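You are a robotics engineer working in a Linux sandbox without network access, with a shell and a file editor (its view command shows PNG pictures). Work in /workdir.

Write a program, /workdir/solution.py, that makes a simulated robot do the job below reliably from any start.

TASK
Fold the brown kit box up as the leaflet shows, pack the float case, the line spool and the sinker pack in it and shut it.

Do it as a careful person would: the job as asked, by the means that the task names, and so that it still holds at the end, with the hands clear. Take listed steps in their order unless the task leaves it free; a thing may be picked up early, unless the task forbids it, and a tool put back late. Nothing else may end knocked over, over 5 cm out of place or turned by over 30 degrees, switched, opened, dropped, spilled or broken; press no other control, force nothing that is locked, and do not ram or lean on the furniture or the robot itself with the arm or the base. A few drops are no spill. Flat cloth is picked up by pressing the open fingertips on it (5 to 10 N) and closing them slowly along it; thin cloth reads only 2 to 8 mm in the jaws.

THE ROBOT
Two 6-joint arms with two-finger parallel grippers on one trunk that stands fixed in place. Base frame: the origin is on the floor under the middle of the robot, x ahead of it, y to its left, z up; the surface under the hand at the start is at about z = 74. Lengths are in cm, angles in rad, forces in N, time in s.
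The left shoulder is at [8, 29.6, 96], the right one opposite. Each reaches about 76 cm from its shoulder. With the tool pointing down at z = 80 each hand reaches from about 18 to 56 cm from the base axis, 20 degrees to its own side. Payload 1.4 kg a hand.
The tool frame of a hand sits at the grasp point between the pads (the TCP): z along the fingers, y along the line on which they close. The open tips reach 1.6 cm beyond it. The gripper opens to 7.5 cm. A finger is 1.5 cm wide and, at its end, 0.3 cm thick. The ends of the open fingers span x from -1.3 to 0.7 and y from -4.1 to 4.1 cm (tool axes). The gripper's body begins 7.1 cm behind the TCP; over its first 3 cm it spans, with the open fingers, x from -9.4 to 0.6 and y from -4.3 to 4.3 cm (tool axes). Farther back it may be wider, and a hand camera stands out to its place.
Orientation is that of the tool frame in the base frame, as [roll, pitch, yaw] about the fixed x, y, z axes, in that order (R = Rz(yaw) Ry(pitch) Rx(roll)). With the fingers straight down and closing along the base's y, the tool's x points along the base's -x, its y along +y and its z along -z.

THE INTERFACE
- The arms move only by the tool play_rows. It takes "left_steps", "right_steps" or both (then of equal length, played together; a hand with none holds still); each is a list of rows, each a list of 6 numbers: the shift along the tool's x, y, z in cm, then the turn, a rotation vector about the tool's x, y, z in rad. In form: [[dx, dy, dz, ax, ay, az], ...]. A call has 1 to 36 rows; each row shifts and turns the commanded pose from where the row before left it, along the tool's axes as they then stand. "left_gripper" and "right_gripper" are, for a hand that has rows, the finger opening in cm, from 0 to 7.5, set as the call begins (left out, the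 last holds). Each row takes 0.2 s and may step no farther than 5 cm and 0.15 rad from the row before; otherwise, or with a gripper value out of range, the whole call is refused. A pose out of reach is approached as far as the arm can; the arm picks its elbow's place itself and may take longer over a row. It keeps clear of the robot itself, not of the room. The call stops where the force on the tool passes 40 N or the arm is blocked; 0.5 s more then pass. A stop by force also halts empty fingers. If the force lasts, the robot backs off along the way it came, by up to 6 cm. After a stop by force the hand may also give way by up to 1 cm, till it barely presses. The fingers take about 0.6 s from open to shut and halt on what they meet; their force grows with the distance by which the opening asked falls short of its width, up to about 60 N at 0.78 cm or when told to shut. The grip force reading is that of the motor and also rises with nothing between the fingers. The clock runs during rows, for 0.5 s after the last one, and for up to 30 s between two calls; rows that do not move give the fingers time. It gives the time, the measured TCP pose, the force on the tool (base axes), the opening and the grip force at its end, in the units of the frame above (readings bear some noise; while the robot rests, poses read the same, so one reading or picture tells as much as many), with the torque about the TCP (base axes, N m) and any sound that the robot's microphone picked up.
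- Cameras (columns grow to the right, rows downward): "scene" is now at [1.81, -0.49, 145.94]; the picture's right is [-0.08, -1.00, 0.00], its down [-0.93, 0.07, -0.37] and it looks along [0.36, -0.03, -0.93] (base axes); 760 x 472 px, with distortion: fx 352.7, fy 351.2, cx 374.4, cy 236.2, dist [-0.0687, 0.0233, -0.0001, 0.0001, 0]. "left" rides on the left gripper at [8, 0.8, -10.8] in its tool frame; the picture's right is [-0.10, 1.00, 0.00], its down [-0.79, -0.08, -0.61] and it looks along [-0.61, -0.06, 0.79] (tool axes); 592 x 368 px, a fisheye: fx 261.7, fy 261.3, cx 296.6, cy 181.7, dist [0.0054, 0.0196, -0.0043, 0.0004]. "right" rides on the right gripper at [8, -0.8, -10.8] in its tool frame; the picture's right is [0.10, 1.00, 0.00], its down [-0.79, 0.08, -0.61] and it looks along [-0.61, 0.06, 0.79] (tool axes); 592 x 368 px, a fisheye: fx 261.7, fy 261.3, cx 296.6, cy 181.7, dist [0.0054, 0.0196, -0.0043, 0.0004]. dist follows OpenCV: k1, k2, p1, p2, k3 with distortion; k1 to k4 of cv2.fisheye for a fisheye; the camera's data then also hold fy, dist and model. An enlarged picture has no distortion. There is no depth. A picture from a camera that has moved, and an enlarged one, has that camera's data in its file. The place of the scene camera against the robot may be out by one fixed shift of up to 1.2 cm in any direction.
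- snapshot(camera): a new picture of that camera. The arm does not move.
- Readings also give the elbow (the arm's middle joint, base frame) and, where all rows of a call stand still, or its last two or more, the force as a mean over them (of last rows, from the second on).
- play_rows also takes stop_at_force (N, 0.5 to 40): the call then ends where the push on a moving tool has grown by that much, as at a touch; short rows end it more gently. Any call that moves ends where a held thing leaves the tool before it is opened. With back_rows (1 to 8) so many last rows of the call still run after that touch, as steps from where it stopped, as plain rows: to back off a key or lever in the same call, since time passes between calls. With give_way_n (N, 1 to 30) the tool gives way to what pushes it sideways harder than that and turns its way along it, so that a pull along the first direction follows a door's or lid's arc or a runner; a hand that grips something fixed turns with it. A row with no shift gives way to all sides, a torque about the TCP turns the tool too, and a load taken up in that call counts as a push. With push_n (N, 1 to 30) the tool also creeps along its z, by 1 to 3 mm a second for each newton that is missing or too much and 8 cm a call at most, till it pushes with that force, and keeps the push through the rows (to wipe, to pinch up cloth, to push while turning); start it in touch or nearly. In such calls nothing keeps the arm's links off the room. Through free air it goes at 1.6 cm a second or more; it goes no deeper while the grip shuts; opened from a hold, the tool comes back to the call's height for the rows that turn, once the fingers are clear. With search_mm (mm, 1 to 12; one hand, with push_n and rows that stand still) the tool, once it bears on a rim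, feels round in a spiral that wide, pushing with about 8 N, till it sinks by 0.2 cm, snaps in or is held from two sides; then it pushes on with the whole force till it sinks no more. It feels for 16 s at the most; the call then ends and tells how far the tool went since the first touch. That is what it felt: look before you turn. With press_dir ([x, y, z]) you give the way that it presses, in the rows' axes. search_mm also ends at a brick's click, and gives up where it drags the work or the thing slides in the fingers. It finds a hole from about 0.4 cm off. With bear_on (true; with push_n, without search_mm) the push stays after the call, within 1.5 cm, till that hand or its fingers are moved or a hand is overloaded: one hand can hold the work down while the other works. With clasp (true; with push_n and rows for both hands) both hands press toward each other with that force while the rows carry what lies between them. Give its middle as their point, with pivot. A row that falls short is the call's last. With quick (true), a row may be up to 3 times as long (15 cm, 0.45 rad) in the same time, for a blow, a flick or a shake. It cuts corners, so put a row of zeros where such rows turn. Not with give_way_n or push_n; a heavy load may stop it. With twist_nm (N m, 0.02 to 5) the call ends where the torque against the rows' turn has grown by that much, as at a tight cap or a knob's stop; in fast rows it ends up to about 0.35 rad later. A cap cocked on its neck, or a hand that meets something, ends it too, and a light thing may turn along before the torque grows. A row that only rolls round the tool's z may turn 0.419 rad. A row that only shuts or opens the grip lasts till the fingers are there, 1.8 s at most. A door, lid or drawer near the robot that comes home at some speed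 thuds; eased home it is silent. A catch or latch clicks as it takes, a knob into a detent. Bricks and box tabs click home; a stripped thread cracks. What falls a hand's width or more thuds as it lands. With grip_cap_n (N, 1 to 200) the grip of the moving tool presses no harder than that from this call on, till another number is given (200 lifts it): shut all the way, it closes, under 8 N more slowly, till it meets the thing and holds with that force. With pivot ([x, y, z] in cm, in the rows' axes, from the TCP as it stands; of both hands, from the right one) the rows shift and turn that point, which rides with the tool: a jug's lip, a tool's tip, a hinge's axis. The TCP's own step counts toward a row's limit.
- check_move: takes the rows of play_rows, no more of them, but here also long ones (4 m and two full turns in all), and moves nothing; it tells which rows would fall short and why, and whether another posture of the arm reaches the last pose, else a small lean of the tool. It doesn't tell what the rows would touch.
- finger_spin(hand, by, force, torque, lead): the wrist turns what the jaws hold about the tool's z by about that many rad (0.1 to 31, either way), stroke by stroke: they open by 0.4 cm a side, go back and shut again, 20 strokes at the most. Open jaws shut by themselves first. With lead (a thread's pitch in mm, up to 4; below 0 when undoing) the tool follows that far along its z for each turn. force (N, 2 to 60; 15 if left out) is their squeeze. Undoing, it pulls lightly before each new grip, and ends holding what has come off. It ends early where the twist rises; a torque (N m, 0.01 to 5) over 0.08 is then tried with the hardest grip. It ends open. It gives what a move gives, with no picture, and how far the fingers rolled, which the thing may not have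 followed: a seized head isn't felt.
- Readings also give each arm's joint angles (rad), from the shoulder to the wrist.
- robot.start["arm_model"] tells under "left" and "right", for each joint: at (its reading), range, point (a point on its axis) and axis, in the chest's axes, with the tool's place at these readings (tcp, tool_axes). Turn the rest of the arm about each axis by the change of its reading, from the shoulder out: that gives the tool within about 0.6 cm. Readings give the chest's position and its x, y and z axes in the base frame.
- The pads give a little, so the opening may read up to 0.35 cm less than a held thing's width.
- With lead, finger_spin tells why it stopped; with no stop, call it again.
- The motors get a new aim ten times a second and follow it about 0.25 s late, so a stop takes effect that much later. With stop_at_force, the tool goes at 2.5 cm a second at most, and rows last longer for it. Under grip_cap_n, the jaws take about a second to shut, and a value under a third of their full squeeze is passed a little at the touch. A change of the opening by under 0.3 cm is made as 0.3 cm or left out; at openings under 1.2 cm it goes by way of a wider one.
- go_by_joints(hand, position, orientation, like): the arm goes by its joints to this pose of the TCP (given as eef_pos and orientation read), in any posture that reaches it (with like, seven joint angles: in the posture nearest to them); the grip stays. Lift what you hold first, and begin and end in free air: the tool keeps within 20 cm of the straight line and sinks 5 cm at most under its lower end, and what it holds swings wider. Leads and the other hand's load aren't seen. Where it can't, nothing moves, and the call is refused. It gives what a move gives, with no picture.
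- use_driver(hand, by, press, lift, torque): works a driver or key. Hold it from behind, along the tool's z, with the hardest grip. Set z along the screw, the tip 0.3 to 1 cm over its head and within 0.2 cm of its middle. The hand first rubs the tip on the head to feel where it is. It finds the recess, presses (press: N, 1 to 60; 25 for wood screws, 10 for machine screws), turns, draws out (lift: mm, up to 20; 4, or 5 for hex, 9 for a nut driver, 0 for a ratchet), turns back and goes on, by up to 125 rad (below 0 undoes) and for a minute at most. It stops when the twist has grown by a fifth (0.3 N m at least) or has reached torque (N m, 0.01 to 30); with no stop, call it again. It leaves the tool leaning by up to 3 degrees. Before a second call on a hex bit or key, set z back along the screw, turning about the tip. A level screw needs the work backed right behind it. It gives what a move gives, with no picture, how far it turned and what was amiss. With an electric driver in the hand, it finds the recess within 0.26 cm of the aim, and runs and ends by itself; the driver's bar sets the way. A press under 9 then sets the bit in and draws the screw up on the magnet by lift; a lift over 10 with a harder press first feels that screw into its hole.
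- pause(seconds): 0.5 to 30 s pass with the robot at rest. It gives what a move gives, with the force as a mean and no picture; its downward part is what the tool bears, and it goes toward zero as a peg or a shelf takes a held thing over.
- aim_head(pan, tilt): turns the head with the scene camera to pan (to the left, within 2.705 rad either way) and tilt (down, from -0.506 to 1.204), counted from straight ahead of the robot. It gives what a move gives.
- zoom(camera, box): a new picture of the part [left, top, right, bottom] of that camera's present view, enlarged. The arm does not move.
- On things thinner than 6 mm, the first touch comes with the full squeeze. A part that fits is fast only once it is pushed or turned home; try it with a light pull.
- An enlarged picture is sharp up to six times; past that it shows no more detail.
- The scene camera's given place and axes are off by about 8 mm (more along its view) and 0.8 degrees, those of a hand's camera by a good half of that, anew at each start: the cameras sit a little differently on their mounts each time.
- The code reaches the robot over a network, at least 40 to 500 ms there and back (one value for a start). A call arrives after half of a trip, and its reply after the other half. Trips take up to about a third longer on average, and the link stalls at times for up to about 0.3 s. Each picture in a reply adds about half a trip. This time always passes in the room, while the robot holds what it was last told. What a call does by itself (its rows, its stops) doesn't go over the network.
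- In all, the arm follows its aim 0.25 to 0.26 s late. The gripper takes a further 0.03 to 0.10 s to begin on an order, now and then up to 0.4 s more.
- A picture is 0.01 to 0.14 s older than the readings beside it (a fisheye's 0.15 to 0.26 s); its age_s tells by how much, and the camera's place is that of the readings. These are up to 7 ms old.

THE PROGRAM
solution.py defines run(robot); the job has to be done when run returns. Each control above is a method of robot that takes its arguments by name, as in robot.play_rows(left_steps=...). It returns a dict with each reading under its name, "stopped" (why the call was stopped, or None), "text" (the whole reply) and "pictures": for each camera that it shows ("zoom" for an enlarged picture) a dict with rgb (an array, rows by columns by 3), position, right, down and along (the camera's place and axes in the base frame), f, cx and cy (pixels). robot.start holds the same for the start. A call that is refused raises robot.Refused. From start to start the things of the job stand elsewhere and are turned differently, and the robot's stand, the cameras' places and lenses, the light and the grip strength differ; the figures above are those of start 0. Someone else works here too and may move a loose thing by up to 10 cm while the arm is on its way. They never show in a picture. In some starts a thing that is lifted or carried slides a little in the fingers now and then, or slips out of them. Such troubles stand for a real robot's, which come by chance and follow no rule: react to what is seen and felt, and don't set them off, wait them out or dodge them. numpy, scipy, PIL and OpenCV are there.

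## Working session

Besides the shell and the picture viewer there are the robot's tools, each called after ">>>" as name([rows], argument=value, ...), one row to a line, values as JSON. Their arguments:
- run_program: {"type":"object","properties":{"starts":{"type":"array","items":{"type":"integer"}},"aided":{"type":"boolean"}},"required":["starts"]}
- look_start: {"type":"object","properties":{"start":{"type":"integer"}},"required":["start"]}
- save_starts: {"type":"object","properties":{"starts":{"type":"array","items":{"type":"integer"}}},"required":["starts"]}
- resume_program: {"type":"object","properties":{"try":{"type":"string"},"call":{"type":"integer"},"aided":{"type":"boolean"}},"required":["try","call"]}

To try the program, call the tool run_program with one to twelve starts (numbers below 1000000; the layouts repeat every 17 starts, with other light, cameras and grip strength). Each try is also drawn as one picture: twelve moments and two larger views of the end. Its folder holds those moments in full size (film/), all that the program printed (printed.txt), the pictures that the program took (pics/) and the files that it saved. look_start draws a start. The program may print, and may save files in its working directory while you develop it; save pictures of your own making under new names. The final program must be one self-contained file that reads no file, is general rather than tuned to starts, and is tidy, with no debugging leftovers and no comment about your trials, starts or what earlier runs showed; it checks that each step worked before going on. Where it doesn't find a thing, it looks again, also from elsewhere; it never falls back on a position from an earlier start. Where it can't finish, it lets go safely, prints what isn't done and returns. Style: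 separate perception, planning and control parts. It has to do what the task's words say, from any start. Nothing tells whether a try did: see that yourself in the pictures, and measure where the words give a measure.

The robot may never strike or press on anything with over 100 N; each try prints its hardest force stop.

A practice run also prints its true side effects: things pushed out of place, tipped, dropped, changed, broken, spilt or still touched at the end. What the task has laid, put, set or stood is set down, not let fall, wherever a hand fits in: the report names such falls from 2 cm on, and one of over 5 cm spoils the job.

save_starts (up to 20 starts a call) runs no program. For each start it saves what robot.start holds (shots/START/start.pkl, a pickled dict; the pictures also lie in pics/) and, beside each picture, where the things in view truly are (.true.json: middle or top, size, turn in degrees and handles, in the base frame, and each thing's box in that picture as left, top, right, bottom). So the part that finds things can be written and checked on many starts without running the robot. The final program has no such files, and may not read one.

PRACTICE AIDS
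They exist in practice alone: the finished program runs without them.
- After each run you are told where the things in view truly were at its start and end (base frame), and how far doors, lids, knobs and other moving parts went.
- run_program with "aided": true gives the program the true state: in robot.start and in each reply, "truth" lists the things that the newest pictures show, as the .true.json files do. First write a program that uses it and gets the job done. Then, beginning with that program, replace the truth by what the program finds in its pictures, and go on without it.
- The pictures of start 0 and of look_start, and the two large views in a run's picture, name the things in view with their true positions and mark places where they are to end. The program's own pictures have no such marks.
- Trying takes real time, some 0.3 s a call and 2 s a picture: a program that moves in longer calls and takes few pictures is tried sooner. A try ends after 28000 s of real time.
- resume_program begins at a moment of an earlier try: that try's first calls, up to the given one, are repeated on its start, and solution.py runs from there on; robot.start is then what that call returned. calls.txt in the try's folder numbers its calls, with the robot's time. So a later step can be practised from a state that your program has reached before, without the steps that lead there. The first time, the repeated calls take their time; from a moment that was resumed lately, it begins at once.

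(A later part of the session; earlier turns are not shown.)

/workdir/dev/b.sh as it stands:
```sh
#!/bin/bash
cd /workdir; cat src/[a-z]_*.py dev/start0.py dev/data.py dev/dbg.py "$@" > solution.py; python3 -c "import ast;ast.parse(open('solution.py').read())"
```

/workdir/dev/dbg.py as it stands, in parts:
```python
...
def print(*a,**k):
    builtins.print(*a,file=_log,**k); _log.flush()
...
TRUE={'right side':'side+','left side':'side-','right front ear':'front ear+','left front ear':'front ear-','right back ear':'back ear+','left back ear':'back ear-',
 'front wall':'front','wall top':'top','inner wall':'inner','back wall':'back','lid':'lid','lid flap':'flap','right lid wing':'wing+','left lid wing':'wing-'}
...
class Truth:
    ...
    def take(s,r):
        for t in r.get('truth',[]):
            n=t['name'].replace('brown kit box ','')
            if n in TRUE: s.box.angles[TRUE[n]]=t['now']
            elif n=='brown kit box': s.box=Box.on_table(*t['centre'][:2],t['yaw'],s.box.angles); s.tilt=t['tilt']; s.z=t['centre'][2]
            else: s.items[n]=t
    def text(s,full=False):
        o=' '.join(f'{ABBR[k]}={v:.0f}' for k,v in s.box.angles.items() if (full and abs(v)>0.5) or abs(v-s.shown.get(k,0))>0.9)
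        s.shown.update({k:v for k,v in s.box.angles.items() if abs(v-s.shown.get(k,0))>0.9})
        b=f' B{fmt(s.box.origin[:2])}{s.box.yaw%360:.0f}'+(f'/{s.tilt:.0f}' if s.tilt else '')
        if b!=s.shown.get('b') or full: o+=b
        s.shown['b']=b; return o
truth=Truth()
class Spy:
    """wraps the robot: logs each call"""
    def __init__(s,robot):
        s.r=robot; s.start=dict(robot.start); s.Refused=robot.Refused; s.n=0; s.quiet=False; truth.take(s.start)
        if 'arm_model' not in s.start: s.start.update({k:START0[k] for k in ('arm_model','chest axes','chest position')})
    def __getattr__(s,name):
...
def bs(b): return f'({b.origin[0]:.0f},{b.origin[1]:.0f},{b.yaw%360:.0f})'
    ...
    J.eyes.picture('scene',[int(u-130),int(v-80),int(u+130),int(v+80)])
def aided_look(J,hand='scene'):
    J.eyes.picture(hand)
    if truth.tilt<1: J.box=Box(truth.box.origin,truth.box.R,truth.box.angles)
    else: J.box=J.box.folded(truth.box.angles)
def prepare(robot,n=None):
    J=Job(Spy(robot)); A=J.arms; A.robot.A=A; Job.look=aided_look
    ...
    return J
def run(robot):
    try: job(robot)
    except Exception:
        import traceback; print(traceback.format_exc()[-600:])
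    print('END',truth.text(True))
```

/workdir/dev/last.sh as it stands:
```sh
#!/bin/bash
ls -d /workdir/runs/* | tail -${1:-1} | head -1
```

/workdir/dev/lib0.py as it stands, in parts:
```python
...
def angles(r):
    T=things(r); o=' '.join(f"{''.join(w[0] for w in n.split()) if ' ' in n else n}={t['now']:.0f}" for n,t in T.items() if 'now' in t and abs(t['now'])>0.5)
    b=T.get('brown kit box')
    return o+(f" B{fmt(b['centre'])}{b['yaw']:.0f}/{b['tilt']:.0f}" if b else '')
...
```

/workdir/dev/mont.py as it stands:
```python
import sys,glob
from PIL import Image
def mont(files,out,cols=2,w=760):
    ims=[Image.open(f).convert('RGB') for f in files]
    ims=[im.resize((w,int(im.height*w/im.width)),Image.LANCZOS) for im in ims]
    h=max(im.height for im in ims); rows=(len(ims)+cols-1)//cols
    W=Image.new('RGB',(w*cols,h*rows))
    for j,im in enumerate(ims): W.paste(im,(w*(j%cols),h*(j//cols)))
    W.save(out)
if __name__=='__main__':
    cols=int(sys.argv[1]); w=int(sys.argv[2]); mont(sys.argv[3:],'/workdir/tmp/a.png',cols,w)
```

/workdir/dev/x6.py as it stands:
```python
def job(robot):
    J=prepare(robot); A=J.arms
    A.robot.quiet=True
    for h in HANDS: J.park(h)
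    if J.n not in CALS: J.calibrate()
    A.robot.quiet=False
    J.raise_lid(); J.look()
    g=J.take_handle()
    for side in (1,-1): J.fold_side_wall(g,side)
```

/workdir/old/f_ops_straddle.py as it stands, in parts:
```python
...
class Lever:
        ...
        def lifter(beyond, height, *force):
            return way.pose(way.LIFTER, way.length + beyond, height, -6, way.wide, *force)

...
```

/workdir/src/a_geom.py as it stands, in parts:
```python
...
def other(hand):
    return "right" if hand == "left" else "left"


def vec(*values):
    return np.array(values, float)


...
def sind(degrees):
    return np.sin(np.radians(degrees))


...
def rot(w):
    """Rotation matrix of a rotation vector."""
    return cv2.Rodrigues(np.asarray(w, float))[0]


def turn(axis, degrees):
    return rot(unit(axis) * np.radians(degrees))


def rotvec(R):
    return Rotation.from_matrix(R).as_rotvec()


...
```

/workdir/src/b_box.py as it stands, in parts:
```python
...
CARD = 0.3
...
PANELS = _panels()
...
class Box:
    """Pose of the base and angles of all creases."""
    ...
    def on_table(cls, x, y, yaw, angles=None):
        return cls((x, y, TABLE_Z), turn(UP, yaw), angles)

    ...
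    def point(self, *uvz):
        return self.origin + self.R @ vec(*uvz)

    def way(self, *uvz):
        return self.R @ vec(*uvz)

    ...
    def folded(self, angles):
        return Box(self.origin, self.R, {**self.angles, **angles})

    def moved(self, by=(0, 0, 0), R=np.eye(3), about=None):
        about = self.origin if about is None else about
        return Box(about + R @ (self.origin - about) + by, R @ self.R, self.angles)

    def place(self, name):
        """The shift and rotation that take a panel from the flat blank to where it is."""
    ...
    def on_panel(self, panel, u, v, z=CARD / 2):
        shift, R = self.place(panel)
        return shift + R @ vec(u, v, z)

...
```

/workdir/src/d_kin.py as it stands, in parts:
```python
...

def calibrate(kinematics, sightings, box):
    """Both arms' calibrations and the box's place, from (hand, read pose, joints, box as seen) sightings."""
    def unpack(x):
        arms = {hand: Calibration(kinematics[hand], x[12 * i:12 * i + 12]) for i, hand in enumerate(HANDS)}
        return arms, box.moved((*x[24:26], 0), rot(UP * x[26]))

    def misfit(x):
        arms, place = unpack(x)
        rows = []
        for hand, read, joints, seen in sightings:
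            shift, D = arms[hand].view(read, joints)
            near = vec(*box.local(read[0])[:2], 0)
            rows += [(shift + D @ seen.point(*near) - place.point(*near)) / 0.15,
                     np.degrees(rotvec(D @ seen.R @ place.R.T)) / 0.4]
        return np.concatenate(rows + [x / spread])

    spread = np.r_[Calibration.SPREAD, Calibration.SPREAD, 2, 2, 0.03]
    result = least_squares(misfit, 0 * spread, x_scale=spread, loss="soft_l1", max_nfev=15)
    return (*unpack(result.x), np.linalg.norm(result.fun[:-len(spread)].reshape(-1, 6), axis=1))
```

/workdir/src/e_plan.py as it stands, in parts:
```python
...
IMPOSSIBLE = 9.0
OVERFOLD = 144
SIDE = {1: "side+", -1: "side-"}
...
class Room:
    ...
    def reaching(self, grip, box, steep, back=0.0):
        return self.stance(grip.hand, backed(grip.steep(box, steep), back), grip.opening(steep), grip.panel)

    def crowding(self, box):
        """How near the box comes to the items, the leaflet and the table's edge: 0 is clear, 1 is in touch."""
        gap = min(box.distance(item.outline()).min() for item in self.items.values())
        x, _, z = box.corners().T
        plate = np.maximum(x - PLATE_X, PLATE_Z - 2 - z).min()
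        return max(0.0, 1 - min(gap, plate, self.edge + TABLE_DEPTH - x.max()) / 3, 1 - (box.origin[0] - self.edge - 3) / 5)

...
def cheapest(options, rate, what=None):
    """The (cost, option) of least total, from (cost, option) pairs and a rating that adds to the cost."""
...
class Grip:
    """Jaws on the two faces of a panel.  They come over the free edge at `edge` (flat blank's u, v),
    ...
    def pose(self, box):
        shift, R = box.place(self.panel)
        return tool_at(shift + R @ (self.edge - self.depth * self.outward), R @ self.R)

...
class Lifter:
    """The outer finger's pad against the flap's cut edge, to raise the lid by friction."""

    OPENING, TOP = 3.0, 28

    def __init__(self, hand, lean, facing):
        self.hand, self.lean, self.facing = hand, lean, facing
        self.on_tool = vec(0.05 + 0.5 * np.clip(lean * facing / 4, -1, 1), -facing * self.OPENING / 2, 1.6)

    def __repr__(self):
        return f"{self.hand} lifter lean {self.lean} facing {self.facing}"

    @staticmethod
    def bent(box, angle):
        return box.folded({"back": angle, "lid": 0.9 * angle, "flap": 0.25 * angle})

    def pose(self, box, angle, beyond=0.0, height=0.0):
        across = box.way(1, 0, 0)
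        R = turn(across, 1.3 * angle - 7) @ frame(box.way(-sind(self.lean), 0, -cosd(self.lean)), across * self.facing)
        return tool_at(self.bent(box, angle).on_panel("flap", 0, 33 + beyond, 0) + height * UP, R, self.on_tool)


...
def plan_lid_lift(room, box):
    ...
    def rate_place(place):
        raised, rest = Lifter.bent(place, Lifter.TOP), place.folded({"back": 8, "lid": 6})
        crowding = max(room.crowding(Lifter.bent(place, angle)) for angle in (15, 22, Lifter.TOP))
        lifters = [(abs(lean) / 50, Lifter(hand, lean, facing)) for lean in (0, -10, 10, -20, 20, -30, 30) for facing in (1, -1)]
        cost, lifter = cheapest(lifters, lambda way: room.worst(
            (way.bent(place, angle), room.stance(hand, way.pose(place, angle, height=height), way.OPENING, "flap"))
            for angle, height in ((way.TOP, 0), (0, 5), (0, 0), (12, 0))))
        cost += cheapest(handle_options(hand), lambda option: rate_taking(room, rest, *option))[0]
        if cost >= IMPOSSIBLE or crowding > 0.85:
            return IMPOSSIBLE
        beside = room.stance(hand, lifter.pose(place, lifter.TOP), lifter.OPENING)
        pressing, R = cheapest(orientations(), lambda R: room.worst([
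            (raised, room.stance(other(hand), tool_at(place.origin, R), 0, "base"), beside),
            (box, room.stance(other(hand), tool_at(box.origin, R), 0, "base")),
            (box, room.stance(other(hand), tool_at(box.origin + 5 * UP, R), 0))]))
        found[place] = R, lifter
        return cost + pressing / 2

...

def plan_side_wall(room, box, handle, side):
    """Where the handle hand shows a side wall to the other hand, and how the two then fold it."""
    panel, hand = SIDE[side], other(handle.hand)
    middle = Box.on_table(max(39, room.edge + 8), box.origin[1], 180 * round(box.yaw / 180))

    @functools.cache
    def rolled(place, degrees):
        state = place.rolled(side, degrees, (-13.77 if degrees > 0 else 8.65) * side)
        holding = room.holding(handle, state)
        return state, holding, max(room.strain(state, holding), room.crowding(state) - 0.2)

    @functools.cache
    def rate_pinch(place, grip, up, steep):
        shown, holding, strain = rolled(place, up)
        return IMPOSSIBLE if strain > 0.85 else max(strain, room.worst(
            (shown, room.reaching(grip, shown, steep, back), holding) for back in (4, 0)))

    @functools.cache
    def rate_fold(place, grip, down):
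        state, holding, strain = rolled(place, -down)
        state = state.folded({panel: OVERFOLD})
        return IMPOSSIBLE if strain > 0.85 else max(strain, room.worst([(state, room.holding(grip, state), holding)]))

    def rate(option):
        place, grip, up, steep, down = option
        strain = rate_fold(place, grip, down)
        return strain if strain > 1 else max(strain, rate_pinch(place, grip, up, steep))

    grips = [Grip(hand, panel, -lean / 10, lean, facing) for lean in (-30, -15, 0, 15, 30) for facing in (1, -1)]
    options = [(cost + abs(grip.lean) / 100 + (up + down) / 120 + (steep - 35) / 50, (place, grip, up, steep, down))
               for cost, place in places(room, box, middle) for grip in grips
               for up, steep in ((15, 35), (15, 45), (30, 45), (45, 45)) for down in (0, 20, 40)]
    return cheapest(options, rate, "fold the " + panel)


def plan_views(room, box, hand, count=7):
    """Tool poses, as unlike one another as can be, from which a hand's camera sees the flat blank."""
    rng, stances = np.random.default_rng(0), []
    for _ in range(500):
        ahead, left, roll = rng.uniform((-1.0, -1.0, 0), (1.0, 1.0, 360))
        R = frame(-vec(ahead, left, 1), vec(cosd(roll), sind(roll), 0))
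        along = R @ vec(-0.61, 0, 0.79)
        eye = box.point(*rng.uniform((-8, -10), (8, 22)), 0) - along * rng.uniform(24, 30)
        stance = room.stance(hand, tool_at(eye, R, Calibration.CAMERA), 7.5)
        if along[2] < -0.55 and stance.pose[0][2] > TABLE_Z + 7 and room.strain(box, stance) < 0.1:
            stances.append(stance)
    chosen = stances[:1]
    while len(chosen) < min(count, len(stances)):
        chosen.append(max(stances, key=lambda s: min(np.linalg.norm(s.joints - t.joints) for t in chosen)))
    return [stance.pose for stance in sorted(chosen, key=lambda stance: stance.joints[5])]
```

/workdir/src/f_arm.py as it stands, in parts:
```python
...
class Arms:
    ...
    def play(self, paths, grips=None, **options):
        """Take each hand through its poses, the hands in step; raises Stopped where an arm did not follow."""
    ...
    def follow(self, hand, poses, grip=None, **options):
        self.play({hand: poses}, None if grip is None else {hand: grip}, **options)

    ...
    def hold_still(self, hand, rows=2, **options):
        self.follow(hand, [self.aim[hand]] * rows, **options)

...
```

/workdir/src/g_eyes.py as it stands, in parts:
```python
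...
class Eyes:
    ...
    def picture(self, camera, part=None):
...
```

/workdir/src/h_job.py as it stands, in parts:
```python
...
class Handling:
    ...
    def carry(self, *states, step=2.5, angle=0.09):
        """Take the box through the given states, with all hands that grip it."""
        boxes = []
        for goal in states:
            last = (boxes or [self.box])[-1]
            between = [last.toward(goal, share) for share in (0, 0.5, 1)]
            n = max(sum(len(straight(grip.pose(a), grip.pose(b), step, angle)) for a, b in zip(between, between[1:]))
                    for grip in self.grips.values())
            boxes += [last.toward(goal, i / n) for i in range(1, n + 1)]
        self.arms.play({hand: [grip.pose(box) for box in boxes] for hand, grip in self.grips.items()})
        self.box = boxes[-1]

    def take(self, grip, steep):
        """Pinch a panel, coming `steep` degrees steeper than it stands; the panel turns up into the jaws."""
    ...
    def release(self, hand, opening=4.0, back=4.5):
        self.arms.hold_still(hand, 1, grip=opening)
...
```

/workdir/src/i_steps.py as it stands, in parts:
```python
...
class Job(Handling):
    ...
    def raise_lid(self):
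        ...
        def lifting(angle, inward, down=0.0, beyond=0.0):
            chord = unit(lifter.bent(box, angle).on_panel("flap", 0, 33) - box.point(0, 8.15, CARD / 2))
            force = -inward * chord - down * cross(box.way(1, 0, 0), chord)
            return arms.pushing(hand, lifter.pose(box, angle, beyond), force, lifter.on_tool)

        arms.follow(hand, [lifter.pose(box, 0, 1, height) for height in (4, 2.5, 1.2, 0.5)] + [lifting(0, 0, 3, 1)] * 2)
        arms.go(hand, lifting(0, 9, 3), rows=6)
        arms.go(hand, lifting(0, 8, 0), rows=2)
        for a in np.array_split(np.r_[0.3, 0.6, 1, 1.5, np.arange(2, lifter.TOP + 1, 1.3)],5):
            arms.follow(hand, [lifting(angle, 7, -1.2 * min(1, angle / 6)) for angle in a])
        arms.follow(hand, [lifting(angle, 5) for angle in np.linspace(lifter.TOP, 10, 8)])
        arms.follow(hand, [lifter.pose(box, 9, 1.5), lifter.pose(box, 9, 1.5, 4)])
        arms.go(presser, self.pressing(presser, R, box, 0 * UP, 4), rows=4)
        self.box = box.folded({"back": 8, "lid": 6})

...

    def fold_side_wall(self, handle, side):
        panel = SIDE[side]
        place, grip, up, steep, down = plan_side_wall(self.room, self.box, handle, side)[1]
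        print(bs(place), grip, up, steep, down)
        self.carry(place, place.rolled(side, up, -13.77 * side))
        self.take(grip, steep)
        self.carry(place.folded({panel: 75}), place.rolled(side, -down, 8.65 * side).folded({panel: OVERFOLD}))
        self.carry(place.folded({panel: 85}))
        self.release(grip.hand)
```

```bash
cd /workdir; D=$(dev/last.sh); cut -c1-200 $D/log.txt
```

```text
cal [1.7 1.6 0.4 1.3 2.2 2.7 2.  1.  1.2 1.7 1.7 2.1 1.8 1.1] [-0.47 -0.12  0.  ] -0.8369296500015935
CAL [[0.0081, 0.006, 0.011, -0.0097, 0.0134, -0.0336, -0.2111, -0.2828, 0.3381, -0.001, -0.0068, 0.0012], [-0.0051, -0.0063, 0.0188, -0.0038, -0.0065, -0.066, -0.0598, 0.486, 0.0713, 0.0002, -0.01, -0
(42,-0,168) right lifter lean 10 facing 1
#33 86s l[0.3 0.4 2.9] F[2 -1 1] w0.0/37  B[42.4 -0.3]169
#35 88s l[-0.1 0.2 0.7] F[-1 -0 -1] w0.0/38 
#36 89s l[0.2 -0.1 -0.4] F[-0 -0 -20] w0.0/37 
#37 92s r[-0.6 32.4 4.3] F[-0 0 -0] w3.0/0 
#39 94s r[-0.3 32.5 0.1] F[-1 0 -5] w3.0/0 
#40 95s r[-0.2 31.3 0.2] F[-1 -10 -4] w3.1/4 
#41 96s r[-0.2 31.3 0.3] F[1 -9 0] w3.1/4 
#42 98s r[-0.3 31.4 1.7] F[-1 -6 0] w3.1/2 B=2 L=2 B[42.4 -0.2]169
#43 99s r[-0.3 30.5 6.3] F[1 -6 -0] w3.1/3 B=6 L=10 fl=2
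#44 101s r[-0.4 28.4 10.7] F[-2 -6 -1] w3.1/3 B=10 L=21 fl=4
#45 102s r[-0.4 25.0 14.2] F[-2 -4 -2] w3.1/2 B=2 L=45
#46 104s r[-0.7 20.1 16.4] F[-1 1 -0] w3.0/0 B=0 L=16
#47 106s r[-0.8 28.1 7.3] F[1 0 0] w3.0/0 fl=1
#48 107s r[-0.5 32.2 11.3] F[-1 -1 0] w3.0/0 
#49 109s l[-0.1 0.1 4.1] F[-0 1 0] w0.0/37 
right flap along 0 lean 0 facing 1 35
#51 111s r[0.1 32.5 7.5] F[-1 1 0] w7.4/0 
#53 113s r[0.1 30.1 4.3] F[-0 0 -0] w7.4/0 
#54 114s r[-0.2 29.4 6.0] F[-1 -1 -1] w0.2/56 L=18 fl=33 B[42.5 -0.1]168
#55 115s r[-0.2 29.3 6.0] F[0 -1 0] w0.2/56 
(39,-0,180) left side+ along -1.5 lean 15 facing 1 15 45 20
#56 118s r[-1.5 28.9 9.4] F[-2 0 -1] w0.2/56 B=-1 L=22 fl=30 s-=2 B[39.8 -0.4]180/13
#57 124s l[13.2 0.2 9.2] F[-0 0 -0] w7.5/0  B[39.8 -0.5]180/13
#59 126s l[11.4 1.1 5.9] F[1 1 1] w7.5/0 
#60 127s l[10.8 1.0 8.2] F[-0 0 2] w0.2/56 B=-4 L=27 fl=28 s+=46 B[40.4 -0.6]179/13
#61 128s l[10.8 1.0 8.2] F[-0 0 1] w0.2/56 
#62 131s l[6.7 0.9 3.4] F[-2 4 -4] w0.2/56 r[2.2 29.3 8.8] F[2 -3 -3] w0.2/57 B=0 L=17 fl=34 s+=139 w+=1 fe+=-4 be+=-4 s-=1 B[39.1 -0.5]179/20
#63 133s l[9.3 1.2 4.1] F[-0 2 -7] w0.2/56 r[0.0 29.2 6.1] F[-1 -2 -2] w0.2/56 s+=86 fe+=-1 be+=-1 B[39.5 -0.4]179/1
#64 134s l[9.1 1.6 4.0] F[0 0 0] w4.0/0 s+=71
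#65 136s l[9.9 0.1 7.2] F[0 0 -1] w4.0/0 
(42,-0,180) left side- along 3.0 lean -30 facing -1 45 45 0
#66 140s r[6.8 28.0 13.8] F[1 -0 0] w0.2/56 B=1 L=28 fl=20 B[40.9 -1.6]179/45
#67 143s l[-5.3 -0.5 20.7] F[-1 -0 0] w7.5/0 be-=1
#69 145s l[-5.4 1.4 17.3] F[-3 1 0] w7.5/0 
#70 146s l[-3.0 1.5 18.7] F[0 0 0] w0.0/43 
#71 147s l[-3.0 1.5 18.7] F[1 -0 1] w0.0/42 
Traceback (most recent call last):
  File "solution.py", line 1090, in run
    try: job(robot)
         ~~~^^^^^^^
  File "solution.py", line 1102, in job
    for side in (1,-1): J.fold_side_wall(g,side)
                        ~~~~~~~~~~~~~~~~^^^^^^^^
  File "solution.py", line 1018, in fold_side_wall
    self.take(grip, steep)
    ~~~~~~~~~^^^^^^^^^^^^^
  File "solution.py", line 938, in take
    raise Trouble(f"the {hand} hand has missed the {grip.panel}")
<run_path>.Trouble: the left hand has missed the side-

END B=1 L=28 fl=20 s+=70 w+=1 fe+=-1 be+=-1 s-=1 fe-=1 be-=1 B[40.9 -1.6]179/45
```

```bash
cd /workdir; D=$(dev/last.sh); ls $D/pics/*.png | tail -7; python3 dev/mont.py 3 500 $(ls $D/pics/*.png | tail -6)
```

```text
/workdir/runs/028_start3/pics/040_right.png
/workdir/runs/028_start3/pics/045_left.png
/workdir/runs/028_start3/pics/050_right.png
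/workdir/runs/028_start3/pics/064_scene.png
/workdir/runs/028_start3/pics/066_right.png
/workdir/runs/028_start3/pics/074_left.png
/workdir/runs/028_start3/pics/086_left.png
```

View /workdir/tmp/a.png

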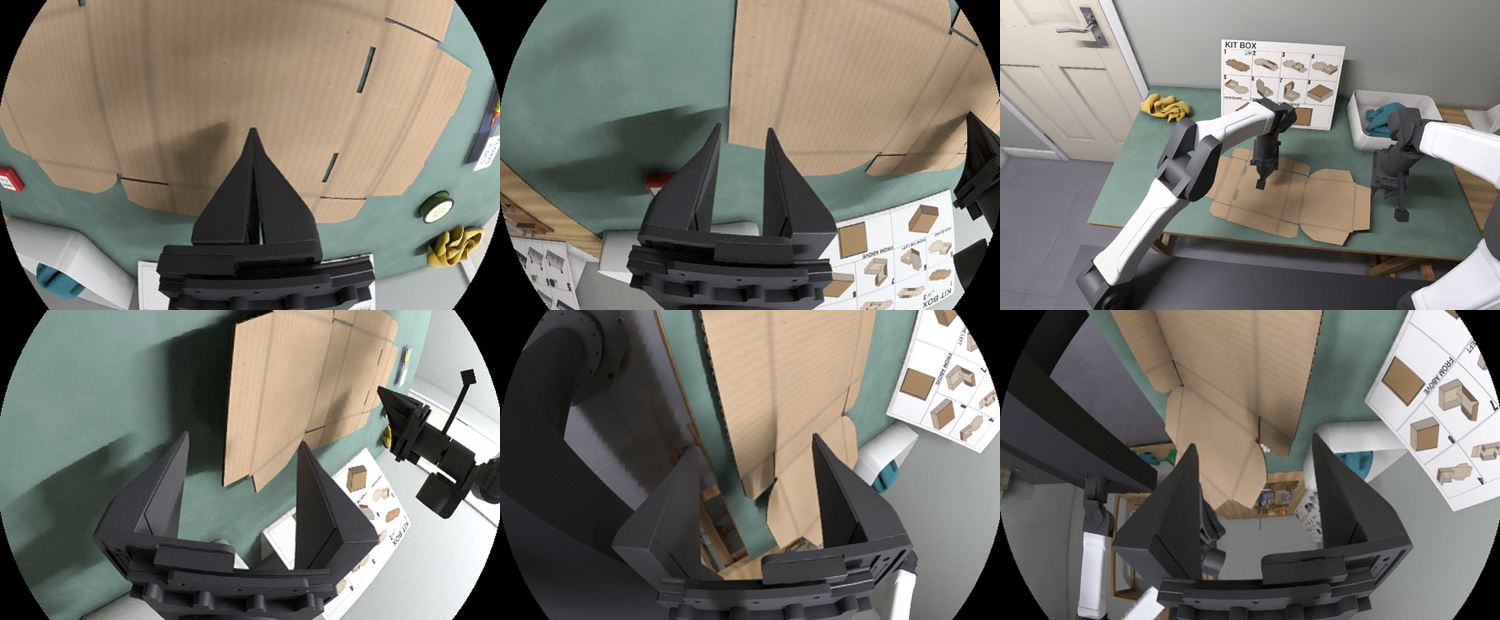

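```bash
cd /workdir; python3 - <<'E'
p='/workdir/dev/dbg.py'; s=open(p).read()
s=s.replace("""            else: s.items[n]=t
""","""            else: s.items[n]=t
        P=[];Q=[]; flat=Box((0,0,0),np.eye(3),s.box.angles)
        for t in r.get('truth',[]):
            n=t['name'].replace('brown kit box ','')
            if n in TRUE and PANELS[TRUE[n]][0] in ('base','side+','side-'):
                P.append(flat.on_panel(TRUE[n],*PANELS[TRUE[n]][1])); Q.append(t['pivot'])
            elif n=='brown kit box': P.append(vec(0,0,.15)); Q.append(t['centre'])
        if len(P)>3:
            P=np.array(P);Q=np.array(Q,float); R=Rotation.align_vectors(Q-Q.mean(0),P-P.mean(0))[0].as_matrix()
            o=Q.mean(0)-R@P.mean(0)
            s.box=Box(o,R,s.box.angles) if s.tilt>0.7 or o[2]>74.15 else Box.on_table(*o[:2],Box(o,R).yaw,s.box.angles)
        else: s.box=Box(s.box.origin,s.box.R,s.box.angles)
""")
s=s.replace("""    J.eyes.picture(hand)
    if truth.tilt<1: J.box=Box(truth.box.origin,truth.box.R,truth.box.angles)
    else: J.box=J.box.folded(truth.box.angles)
""","""    c=J.eyes.picture(hand); t=truth.box
    pickle.dump((hand,c,(J.box.origin,J.box.R,J.box.angles),(t.origin,t.R,dict(t.angles)),J.arms.robot.n),open(f'look{J.arms.robot.n:03d}.pkl','wb'))
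    J.box=Box(t.origin,t.R,t.angles)
""")
s=s.replace("def aided_look(J,hand='scene'):","def aided_look(J,hand='scene',*a,**k):")
s=s.replace("def run(robot):","""_calibrate=calibrate
def calibrate(kin,sightings,box): return _calibrate(kin,sightings,box,(0.01,0.01,1e-4))
def run(robot):""")
open(p,'w').write(s)
p='/workdir/src/d_kin.py'; s=open(p).read()
s=s.replace("def calibrate(kinematics, sightings, box):","def calibrate(kinematics, sightings, box, doubt=(2, 2, 0.03)):").replace("Calibration.SPREAD, 2, 2, 0.03]","Calibration.SPREAD, doubt]")
open(p,'w').write(s)
p='/workdir/src/e_plan.py'; s=open(p).read()
s=s.replace("OPENING, TOP = 3.0, 28","OPENING, TOP = 3.0, 44")
s=s.replace('{"back": angle, "lid": 0.9 * angle, "flap": 0.25 * angle}','{"back": 5 * sind(3 * angle), "lid": angle, "flap": 0.1 * angle}')
s=s.replace("turn(across, 1.3 * angle - 7)","turn(across, 0.8 * angle - 7)")
s=s.replace('place.folded({"back": 8, "lid": 6})','place.folded({"lid": 16})').replace("for angle in (15, 22, Lifter.TOP)","for angle in (20, 32, Lifter.TOP)").replace("(12, 0))))","(20, 0))))")
s=s.replace("""        state = place.rolled(side, degrees, (-13.77 if degrees > 0 else 8.65) * side)
""","""        state = place.rolled(side, degrees)
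""")
open(p,'w').write(s)
p='/workdir/src/b_box.py'; s=open(p).read()
s=s[:s.index("    def rolled(")]+'''    def rolled(self, side, degrees):
        """Tipped on the table about a line along v, so that the given side goes up."""
        low = "side+" if side * degrees < 0 else "side-"
        u = (13.77 if degrees > 0 and self.angles[low] < 20 else 8.8) * (1 if low == "side+" else -1)
        return self.moved(R=turn(self.way(0, -side, 0), degrees), about=self.point(u, 0, 0))
'''
open(p,'w').write(s)
p='/workdir/src/h_job.py'; s=open(p).read()
s=s.replace('''        self.arms.play({hand: [grip.pose(box) for box in boxes] for hand, grip in self.grips.items()})
''','''        paths = {}
        for hand, grip in self.grips.items():
            (p, R), (q, Q) = self.arms.aim[hand], grip.pose(self.box)
            fading = np.linspace(1, 0, len(boxes) + 1)[1:]
            paths[hand] = [(t + (p - q) * share, rot(rotvec(R @ Q.T) * share) @ T)
                           for (t, T), share in zip(map(grip.pose, boxes), fading)]
        self.arms.play(paths)
''')
open(p,'w').write(s)
p='/workdir/src/i_steps.py'; s=open(p).read()
s=s.replace("box.point(0, 8.15, CARD / 2)","box.point(0, 11, CARD / 2)")
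s=s.replace("""        for a in np.array_split(np.r_[0.3, 0.6, 1, 1.5, np.arange(2, lifter.TOP + 1, 1.3)],5):
            arms.follow(hand, [lifting(angle, 7, -1.2 * min(1, angle / 6)) for angle in a])
        arms.follow(hand, [lifting(angle, 5) for angle in np.linspace(lifter.TOP, 10, 8)])
        arms.follow(hand, [lifter.pose(box, 9, 1.5), lifter.pose(box, 9, 1.5, 4)])
""","""        arms.follow(hand, [lifting(angle, 7, -1.5 * min(1, angle / 10))
                           for angle in np.r_[0.5, 1, 2, 3, np.linspace(5, lifter.TOP, 14)]])
        arms.follow(hand, [lifting(angle, 4) for angle in np.linspace(lifter.TOP, 20, 6)]
                    + [lifter.pose(box, 18, 1.5), lifter.pose(box, 18, 1.5, 4)])
""").replace('box.folded({"back": 8, "lid": 6})','box.folded({"lid": 16})')
s=s.replace("place.rolled(side, up, -13.77 * side)","place.rolled(side, up)").replace("place.rolled(side, -down, 8.65 * side)","place.rolled(side, -down)")
s=s.replace("""        self.carry(place.folded({panel: 85}))
""","""        if side < 0:
            self.arms.robot.pause(seconds=10)
        self.carry(place.folded({panel: 85}))
""")
open(p,'w').write(s)
E
dev/b.sh dev/x6.py
```

```text
(no output)
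```

>>> run_program(starts=[3], aided=true)

```text
start 3: the program ran to its end; ended at 144 s after 67 calls; force stops 0; side effects: kit box flap is still touched; kit box left side is still touched; picture: runs/029_start3/film.png
truly, at the start (base frame, cm): brown kit box middle [42.4, -0.3, 74.1], turned 169.0 degrees; float case middle [44.1, 27.2, 74.9], turned 6.0 degrees; brown kit box inside top [42.4, -0.4, 74.3], turned 169.0 degrees; line spool middle [57.7, 24.4, 74.8], turned -103.0 degrees; sinker pack middle [47.7, -41.4, 74.9], turned -96.0 degrees; brown kit box right back ear middle [29.3, -8.5, 74.1], turned to 0.0 degrees (shut 90.0, open 0.0); brown kit box back wall middle [40.3, -10.8, 74.1], turned to -0.0 degrees (shut 90.0, open 0.0); brown kit box right lid wing middle [28.2, -19.1, 74.1], turned to 0.0 degrees (shut 90.0, open 0.0); brown kit box right side middle [31.4, 2.0, 74.1], turned to 0.0 degrees (shut 90.0, open 0.0); brown kit box lid middle [38.2, -20.8, 74.1], turned to 0.0 degrees (shut 90.0, open 0.0); brown kit box left back ear middle [51.3, -13.0, 74.1], turned to 0.0 degrees (shut 90.0, open 0.0); brown kit box left lid wing middle [48.1, -23.1, 74.1], turned to 0.0 degrees (shut 90.0, open 0.0); brown kit box lid flap middle [36.3, -30.3, 74.1], turned to 0.0 degrees (shut 90.0, open 0.0); brown kit box left side middle [53.4, -2.5, 74.1], turned to 0.0 degrees (shut 90.0, open 0.0); brown kit box right front ear middle [33.6, 12.5, 74.1], turned to -0.0 degrees (shut 90.0, open 0.0); brown kit box front wall middle [44.5, 10.2, 74.1], turned to -0.0 degrees (shut 90.0, open 0.0)
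truly, at the end (base frame, cm): brown kit box middle [38.8, -0.1, 75.6], turned -165.0 degrees; float case middle [44.1, 27.2, 74.9], turned 6.0 degrees; brown kit box inside top [38.9, -0.3, 75.8], turned -165.0 degrees; line spool middle [57.7, 24.4, 74.8], turned -103.0 degrees; sinker pack middle [47.7, -41.4, 74.9], turned -96.0 degrees; brown kit box lid flap middle [46.1, -28.5, 81.1], turned to 37.0 degrees (shut 90.0, open 0.0); brown kit box left side middle [47.7, 2.3, 79.0], turned to 72.2 degrees (shut 90.0, open 0.0); brown kit box left back ear middle [50.4, -8.0, 78.9], turned to 1.3 degrees (shut 90.0, open 0.0); brown kit box lid middle [44.2, -20.1, 77.4], turned to 18.8 degrees (shut 90.0, open 0.0); brown kit box left front ear middle [44.8, 12.6, 79.1], turned to 0.0 degrees (shut 90.0, open 0.0); brown kit box right lid wing middle [34.5, -23.0, 76.5], turned to 1.4 degrees (shut 90.0, open 0.0); brown kit box back wall middle [41.7, -10.5, 75.4], turned to -2.4 degrees (shut 90.0, open 0.0); brown kit box left lid wing middle [54.0, -17.7, 78.5], turned to -0.0 degrees (shut 90.0, open 0.0); brown kit box front wall middle [36.0, 10.2, 75.8], turned to 1.0 degrees (shut 90.0, open 0.0); brown kit box wall top middle [35.2, 13.0, 75.9], turned to -0.0 degrees (shut 90.0, open 0.0); brown kit box right side middle [29.5, -2.7, 77.1], turned to 69.9 degrees (shut 90.0, open 0.0)
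truly, parts that move: brown kit box right back ear turns from 90 (shut) to 0 (open) degrees: 0 at the start, -4.3 to 0 on the way, -1.2 at the end; brown kit box back wall turns from 90 (shut) to 0 (open) degrees: -0 at the start, -2.4 to 1.4 on the way, -2.4 at the end; brown kit box right lid wing turns from 90 (shut) to 0 (open) degrees: 0 at the start, 0 to 6.5 on the way, 1.4 at the end; brown kit box right side turns from 90 (shut) to 0 (open) degrees: 0 at the start, 0 to 139.1 on the way, 69.9 at the end; brown kit box lid turns from 90 (shut) to 0 (open) degrees: 0 at the start, 0 to 49.5 on the way, 18.8 at the end; brown kit box left back ear turns from 90 (shut) to 0 (open) degrees: 0 at the start, 0 to 1.3 on the way, 1.3 at the end; brown kit box left lid wing turns from 90 (shut) to 0 (open) degrees: 0 at the start, 0 to 0 on the way, -0 at the end; brown kit box lid flap turns from 90 (shut) to 0 (open) degrees: 0 at the start, 0 to 37 on the way, 37 at the end
```

```bash
cd /workdir; D=$(dev/last.sh); grep -v ^CAL $D/log.txt | cut -c1-170; cat > dev/addcal.py <<'E'
import sys,re
for d in sys.argv[1:]:
    n=int(d.rstrip('/').split('start')[-1]); l=[x for x in open(d+'/log.txt') if x.startswith('CAL')]
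    if l: open('/workdir/dev/data.py','a').write(f'CALS[{n}]={l[0][4:]}')
E
python3 dev/addcal.py $D
```

```text
cal [1.8 2.1 0.8 2.1 2.4 2.2 2.4 1.7 2.5 1.6 2.2 2.5 2.1 1.7] [-0.02  0.02  0.  ] 0.0021369236194459518
(42,-0,169) right lifter lean 0 facing 1
#33 88s l[0.2 0.1 2.9] F[-1 1 -1] w0.0/38  B[42.4 -0.3]169
#35 90s l[0.1 0.1 0.5] F[0 0 -1] w0.0/38 
#36 91s l[0.7 0.1 -0.3] F[1 -0 -20] w0.0/37 
#37 94s r[-0.0 32.4 4.1] F[1 0 -0] w3.0/0 
#39 96s r[-0.0 32.4 0.0] F[-1 -0 -6] w3.0/0 
#40 97s r[-0.0 31.3 0.1] F[-1 -10 -6] w3.1/4 
#41 98s r[-0.1 31.3 0.2] F[2 -8 1] w3.1/4 
#42 103s r[0.1 24.4 14.3] F[-2 -5 -3] w3.1/3 L=50 fl=4 B[42.4 -0.2]169
#43 105s r[-0.2 31.8 12.4] F[0 -0 2] w3.0/0 L=17 fl=1
#44 106s l[-0.1 0.1 3.9] F[-0 0 0] w0.0/38  B[42.3 -0.2]169
right flap along 0 lean 0 facing 1 35
#46 108s r[0.1 32.3 7.9] F[0 0 1] w7.4/0 
#48 110s r[0.0 29.9 4.8] F[1 0 -0] w7.4/0 
#49 112s r[0.0 29.3 6.5] F[-0 -1 0] w0.2/56 L=19 fl=33 B[42.7 0.1]168
#50 112s r[0.1 29.3 6.4] F[-1 -0 -1] w0.2/57 
(39,-0,180) left side+ along -1.5 lean 15 facing 1 15 45 20
#51 115s r[0.3 29.1 6.8] F[-2 1 -0] w0.2/56 L=21 fl=31 s-=3 B[40.3 -0.2]180/13
#52 119s l[14.8 0.3 2.8] F[-0 2 0] w7.5/0 
#54 120s l[11.3 1.4 -0.7] F[1 1 1] w7.5/0 
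#55 122s l[10.7 1.3 2.2] F[-0 1 0] w0.2/56 B=-2 L=26 fl=30 s+=44 B[40.3 -0.4]179/13
#56 122s l[10.7 1.3 2.2] F[-0 0 -1] w0.2/56 
#57 126s l[6.6 1.1 2.0] F[-2 2 -2] w0.2/56 r[-0.0 29.2 7.1] F[1 -1 0] w0.2/56 B=1 L=20 fl=33 s+=139 fe+=-3 be+=-4 s-=1 B[39.0 -0.3]178/18
#58 128s l[9.0 1.4 3.0] F[1 -1 -1] w0.2/56 r[0.3 29.0 7.1] F[-2 0 -1] w0.2/56 s+=85 fe+=-1 be+=-1 B[39.1 -0.1]180/1
#59 129s l[9.1 1.4 3.1] F[1 0 1] w4.0/0 B=0 s+=71 B[39.2 -0.1]180
#60 130s l[9.7 0.2 7.1] F[-0 -1 1] w4.0/0 
(39,-0,195) left side- along 1.5 lean -15 facing -1 45 45 0
#61 135s r[0.2 30.2 4.3] F[1 -1 0] w0.2/55 B=-1 L=12 fl=35 w+=6 B[37.9 0.3]190/44
#62 138s l[-12.2 0.9 3.0] F[-1 1 -1] w7.5/0 be-=1 B[37.9 0.2]190/44
#64 140s l[-11.2 1.4 -0.5] F[-0 1 0] w7.5/0 
#65 141s l[-10.6 1.6 2.0] F[2 -0 -0] w0.2/56 L=14 fl=33 s-=46 B[38.1 0.4]190/45
#66 142s l[-10.5 1.6 2.0] F[1 0 0] w0.2/56 
#67 144s l[-9.6 1.6 2.6] F[2 -2 2] w0.2/56 r[0.4 29.3 5.7] F[0 -0 0] w0.2/56 F=1 B=-2 L=19 fl=37 w+=1 s-=72 B[38.8 -0.1]195/6 left hand out of reach, approached as far as
, in job
    for side in (1,-1): J.fold_side_wall(g,side)
                        ~~~~~~~~~~~~~~~~^^^^^^^^
  File "solution.py", line 1027, in fold_side_wall
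    self.carry(place.folded({panel: 75}), place.rolled(side, -down).folded({panel: OVERFOLD}))
    ~~~~~~~~~~^^^^^^^^^^^^^^^^^^^^^^^^^^^^^^^^^^^^^^^^^^^^^^^^^^^^^^^^^^^^^^^^^^^^^^^^^^^^^^^^
  File "solution.py", line 933, in carry
    self.arms.play(paths)
    ~~~~~~~~~~~~~~^^^^^^^
  File "solution.py", line 852, in play
    raise Stopped(self.reply["stopped"] or f"{short[0]} hand out of reach")
<run_path>.Stopped: left hand out of reach

END F=1 B=-2 L=19 fl=37 s+=70 w+=1 fe+=-1 be+=-1 s-=72 be-=1 B[38.8 -0.1]195/6
```

```bash
cd /workdir; python3 - <<'E'
p='/workdir/src/e_plan.py'; s=open(p).read()
i=s.index('def plan_side_wall'); j=s.index('def plan_views')
s=s[:i]+'''def plan_side_wall(room, box, handle, side):
    """Where the handle hand shows a side wall to the other hand, and how the two then fold it.

    Returns the box's place, the grip, how steeply it is taken, and the box's roll at the begin and end."""
    panel, hand = SIDE[side], other(handle.hand)
    middle = Box.on_table(max(39, room.edge + 8), box.origin[1], 180 * round(box.yaw / 180))

    @functools.cache
    def rolled(place, degrees):
        state = place.rolled(side, degrees)
        holding = room.holding(handle, state)
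        return state, holding, max(room.strain(state, holding), room.crowding(state) - 0.2)

    @functools.cache
    def rate_pose(place, grip, roll, angle, steep, back):
        state, holding, strain = rolled(place, roll)
        state = state.folded({panel: angle})
        stance = room.reaching(grip, state, steep, back) if back or steep else room.holding(grip, state)
        return IMPOSSIBLE if strain > 0.85 else max(strain, room.worst([(state, stance, holding)]))

    def rate(option):
        place, grip, steep, up, down = option
        worst, begin = 0.0, box.angles[panel]
        for moment in ((down, OVERFOLD, 0, 0), (up, begin, steep, 4), (up, begin, steep, 0),
                       ((up + down) / 2, 85, 0, 4), ((up + down) / 2, 85, 0, 0)):
            worst = max(worst, rate_pose(place, grip, *moment))
            if worst > 1:
                break
        return worst

    grips = [Grip(hand, panel, -lean / 10, lean, facing) for lean in (-30, -15, 0, 15, 30) for facing in (1, -1)]
    options = [(cost + abs(grip.lean) / 100 + (up - down) / 120 + (steep - 35) / 50, (place, grip, steep, up, down))
               for cost, place in places(room, box, middle) for grip in grips
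               for up, steep in ((15, 35), (15, 45), (30, 45), (45, 45)) for down in (0, -20, -40)]
    return cheapest(options, rate, "fold the " + panel)[1]


'''+s[j:]
open(p,'w').write(s)
p='/workdir/src/i_steps.py'; s=open(p).read()
i=s.index('    def fold_side_wall')
s=s[:i]+'''    def fold_side_wall(self, handle, side):
        panel = SIDE[side]
        place, grip, steep, up, down = plan_side_wall(self.room, self.box, handle, side)
        print(bs(place), grip, up, steep, down)
        self.carry(place, place.rolled(side, up))
        self.take(grip, steep)
        upright = place.rolled(side, (up + down) / 2).folded({panel: 85})
        for k, (top, wait) in enumerate(((144,0),(144,10),(144,0),(150,0),(156,0),(162,0))):
            self.carry(upright, place.rolled(side, down).folded({panel: top}))
            if wait: self.arms.robot.pause(seconds=wait)
            self.carry(upright)
            self.arms.hold_still(grip.hand,2,grip=4); print('   rest',top,wait,truth.box.angles[panel])
            self.arms.hold_still(grip.hand,1,grip=0)
        self.release(grip.hand)
        self.carry(place.folded({panel: 75}))
'''
open(p,'w').write(s)
E
cat > dev/x7.py <<'E'
def job(robot):
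    J=prepare(robot,3); A=J.arms
    g=J.grips['right']=Grip('right','flap',0,0,1)
    J.fold_side_wall(g,-1)
E
dev/b.sh dev/x7.py
```

```text
(no output)
```

>>> resume_program(try="029_start3", call=60, aided=true)

```text
start 3: the program ran to its end; ended at 202 s after 34 calls; force stops 0; side effects: kit box flap is still touched; picture: runs/030_start3/film.png
truly, at the start (base frame, cm): brown kit box middle [42.4, -0.3, 74.1], turned 169.0 degrees; float case middle [44.1, 27.2, 74.9], turned 6.0 degrees; brown kit box inside top [42.4, -0.4, 74.3], turned 169.0 degrees; line spool middle [57.7, 24.4, 74.8], turned -103.0 degrees; sinker pack middle [47.7, -41.4, 74.9], turned -96.0 degrees; brown kit box right back ear middle [29.3, -8.5, 74.1], turned to 0.0 degrees (shut 90.0, open 0.0); brown kit box back wall middle [40.3, -10.8, 74.1], turned to -0.0 degrees (shut 90.0, open 0.0); brown kit box right lid wing middle [28.2, -19.1, 74.1], turned to 0.0 degrees (shut 90.0, open 0.0); brown kit box right side middle [31.4, 2.0, 74.1], turned to 0.0 degrees (shut 90.0, open 0.0); brown kit box lid middle [38.2, -20.8, 74.1], turned to 0.0 degrees (shut 90.0, open 0.0); brown kit box left back ear middle [51.3, -13.0, 74.1], turned to 0.0 degrees (shut 90.0, open 0.0); brown kit box left lid wing middle [48.1, -23.1, 74.1], turned to 0.0 degrees (shut 90.0, open 0.0); brown kit box lid flap middle [36.3, -30.3, 74.1], turned to 0.0 degrees (shut 90.0, open 0.0); brown kit box left side middle [53.4, -2.5, 74.1], turned to 0.0 degrees (shut 90.0, open 0.0); brown kit box right front ear middle [33.6, 12.5, 74.1], turned to -0.0 degrees (shut 90.0, open 0.0); brown kit box front wall middle [44.5, 10.2, 74.1], turned to -0.0 degrees (shut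 90.0, open 0.0)
truly, at the end (base frame, cm): brown kit box middle [36.9, 0.3, 74.2], turned -166.0 degrees; float case middle [44.1, 27.2, 74.9], turned 6.0 degrees; brown kit box inside top [36.9, 0.1, 74.3], turned -166.0 degrees; line spool middle [57.7, 24.4, 74.8], turned -103.0 degrees; sinker pack middle [47.7, -41.4, 74.9], turned -96.0 degrees; brown kit box lid flap middle [44.0, -27.7, 81.1], turned to 32.0 degrees (shut 90.0, open 0.0); brown kit box lid middle [41.9, -19.6, 76.8], turned to 20.2 degrees (shut 90.0, open 0.0); brown kit box left side middle [45.5, 2.5, 76.7], turned to 85.1 degrees (shut 90.0, open 0.0); brown kit box right lid wing middle [32.2, -22.4, 77.0], turned to 1.4 degrees (shut 90.0, open 0.0); brown kit box left lid wing middle [51.9, -17.3, 76.9], turned to -0.0 degrees (shut 90.0, open 0.0); brown kit box left back ear middle [48.2, -7.9, 76.7], turned to -2.0 degrees (shut 90.0, open 0.0); brown kit box left front ear middle [42.9, 12.9, 76.7], turned to -1.9 degrees (shut 90.0, open 0.0); brown kit box right side middle [27.4, -2.2, 76.5], turned to 64.1 degrees (shut 90.0, open 0.0); brown kit box back wall middle [39.5, -10.1, 74.2], turned to -0.0 degrees (shut 90.0, open 0.0); brown kit box front wall middle [34.2, 10.7, 74.2], turned to 0.0 degrees (shut 90.0, open 0.0); brown kit box wall top middle [33.5, 13.5, 74.2], turned to 0.0 degrees (shut 90.0, open 0.0)
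truly, parts that move: brown kit box right back ear turns from 90 (shut) to 0 (open) degrees: 0 at the start, -4.3 to 0 on the way, -1.2 at the end; brown kit box back wall turns from 90 (shut) to 0 (open) degrees: -0 at the start, -1.8 to 1.6 on the way, -0 at the end; brown kit box right lid wing turns from 90 (shut) to 0 (open) degrees: 0 at the start, 0 to 6.7 on the way, 1.4 at the end; brown kit box right side turns from 90 (shut) to 0 (open) degrees: 0 at the start, 0 to 139.1 on the way, 64.1 at the end; brown kit box lid turns from 90 (shut) to 0 (open) degrees: 0 at the start, 0 to 49.5 on the way, 20.2 at the end; brown kit box left back ear turns from 90 (shut) to 0 (open) degrees: 0 at the start, -13.8 to 1.3 on the way, -2 at the end; brown kit box left lid wing turns from 90 (shut) to 0 (open) degrees: 0 at the start, 0 to 0 on the way, -0 at the end; brown kit box lid flap turns from 90 (shut) to 0 (open) degrees: 0 at the start, 0 to 34.7 on the way, 32 at the end
```

```bash
cd /workdir; D=$(dev/last.sh); grep -v ^CAL $D/log.txt | cut -c1-170
```

```text
(36,-0,195) left side- along 1.5 lean -15 facing -1 45 45 0
#1 135s r[0.1 30.2 4.4] F[2 -2 -1] w0.2/56 B=-1 L=12 fl=35 s+=70 w+=6 fe+=-1 be+=-1 s-=1 B[34.4 0.4]191/44
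#2 138s l[-13.1 1.1 2.9] F[-1 1 -1] w7.5/0 be-=1 B[34.4 0.4]190/44
#4 139s l[-11.7 1.5 -0.4] F[0 -1 -1] w7.5/0  B[34.5 0.4]190/44
#5 141s l[-11.1 1.7 2.5] F[3 -2 1] w0.2/56 B=0 L=15 fl=32 s-=46 B[34.8 0.6]191/44
#6 141s l[-11.1 1.7 2.5] F[-0 1 -0] w0.2/56  B[34.7 0.6]191/44
#7 145s l[-5.6 1.6 2.3] F[-2 2 -5] w0.2/56 r[0.4 28.7 7.2] F[-1 0 -2] w0.2/56 F=-1 B=1 L=20 fl=33 w+=1 s-=141 fe-=-6 be-=-8 B[36.7 -0.4]195/1
#8 147s l[-9.0 1.5 3.6] F[-1 1 -0] w0.2/56 r[0.2 29.0 7.7] F[1 -2 0] w0.2/56 fl=32 s-=86 fe-=-1 be-=-1 B[35.5 0.1]195/22
#9 148s l[-9.0 1.7 3.8] F[0 2 0] w4.0/0 B=0 s-=72 B[35.6 0.1]195/22
   rest 144 0 72.2
#10 149s l[-9.0 1.8 3.8] F[-1 1 -1] w0.2/56 s-=86
#11 152s l[-5.4 1.7 2.5] F[-1 1 -4] w0.2/56 r[0.4 29.0 6.8] F[3 -2 -0] w0.2/56 F=0 s-=140 fe-=-5 be-=-6 B[36.9 0.1]194
#13 165s l[-8.9 1.7 3.8] F[0 3 -0] w0.2/56 r[0.2 29.2 7.2] F[0 -0 -1] w0.2/56 L=21 s-=87 fe-=-1 be-=-1 B[35.7 0.2]194/21
#14 166s l[-8.9 1.8 3.8] F[-1 1 -1] w4.0/0 s-=85
   rest 144 10 85.1
#15 167s l[-9.0 1.8 3.9] F[0 1 -1] w0.2/56 s-=87
#16 169s l[-5.5 1.8 2.6] F[-1 1 -3] w0.3/56 r[0.4 29.0 6.8] F[-1 -1 -0] w0.2/56 s-=140 fe-=-5 be-=-5 B[36.9 0.1]194
#17 172s l[-9.0 1.7 3.8] F[-1 3 -1] w0.2/56 r[0.2 29.1 7.2] F[1 -3 0] w0.2/56 fl=31 s-=87 fe-=-1 be-=-1 B[35.7 0.2]194/21
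#18 173s l[-8.9 1.8 3.9] F[-1 0 -0] w4.0/0 s-=85
   rest 144 0 85.1
#19 174s l[-9.0 1.9 3.8] F[2 0 -1] w0.2/56 s-=87
#20 177s l[-5.3 1.8 2.6] F[-2 2 -4] w0.4/56 r[0.4 28.9 6.8] F[0 -1 -2] w0.2/56 fl=32 s-=141 fe-=-7 be-=-7 B[36.9 0.1]194
#21 179s l[-9.0 1.9 3.9] F[-1 2 -1] w0.2/56 r[0.3 29.2 7.0] F[2 -1 1] w0.2/56 fl=31 s-=87 fe-=-1 be-=-1 B[35.6 0.2]195/21
#22 180s l[-8.9 1.9 3.8] F[-0 1 -1] w4.0/0 s-=85
   rest 150 0 85.1
#23 182s l[-8.9 2.0 3.8] F[1 1 -1] w0.2/56 s-=87
#24 185s l[-5.3 1.8 2.5] F[-2 1 -5] w0.5/56 r[0.5 28.9 6.8] F[-1 -0 -1] w0.2/56 fl=32 s-=142 fe-=-9 be-=-9 B[37.1 0.0]194
#25 187s l[-9.0 1.9 3.9] F[-1 1 -0] w0.2/56 r[0.2 29.3 6.9] F[3 -2 0] w0.2/56 fl=31 s-=87 fe-=-1 be-=-1 B[35.6 0.3]194/21
#26 188s l[-8.9 1.9 3.9] F[-0 -1 0] w4.0/0 s-=85 B[35.6 0.3]195/21
   rest 156 0 85.3
#27 189s l[-9.0 2.0 3.9] F[1 1 0] w0.2/56 s-=87 B[35.6 0.3]194/21
#28 193s l[-5.2 1.9 2.6] F[-1 2 -4] w0.6/56 r[0.4 28.9 6.7] F[-1 0 -1] w0.2/56 fl=32 s+=65 s-=143 fe-=-10 be-=-10 B[37.1 0.1]194
#29 196s l[-8.9 1.9 4.0] F[1 1 -1] w0.2/56 r[0.3 29.1 7.1] F[-1 -1 1] w0.2/56 s-=87 fe-=-2 be-=-2 B[35.7 0.3]194/21
#30 197s l[-8.9 1.9 4.0] F[-0 0 0] w4.0/0 s-=86
   rest 162 0 85.5
#31 198s l[-9.0 2.0 4.0] F[1 1 -0] w0.2/56 s-=87
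#32 199s l[-8.9 2.0 4.0] F[-0 -1 -0] w4.0/0 s-=86
#33 200s l[-9.0 0.9 8.3] F[1 -0 -0] w4.0/0 
#34 202s r[0.5 29.0 6.8] F[-3 1 -1] w0.2/56  B[36.9 0.3]194
END L=20 fl=32 s+=64 w+=1 fe+=-1 be+=-1 s-=85 fe-=-2 be-=-2 B[36.9 0.3]194
```

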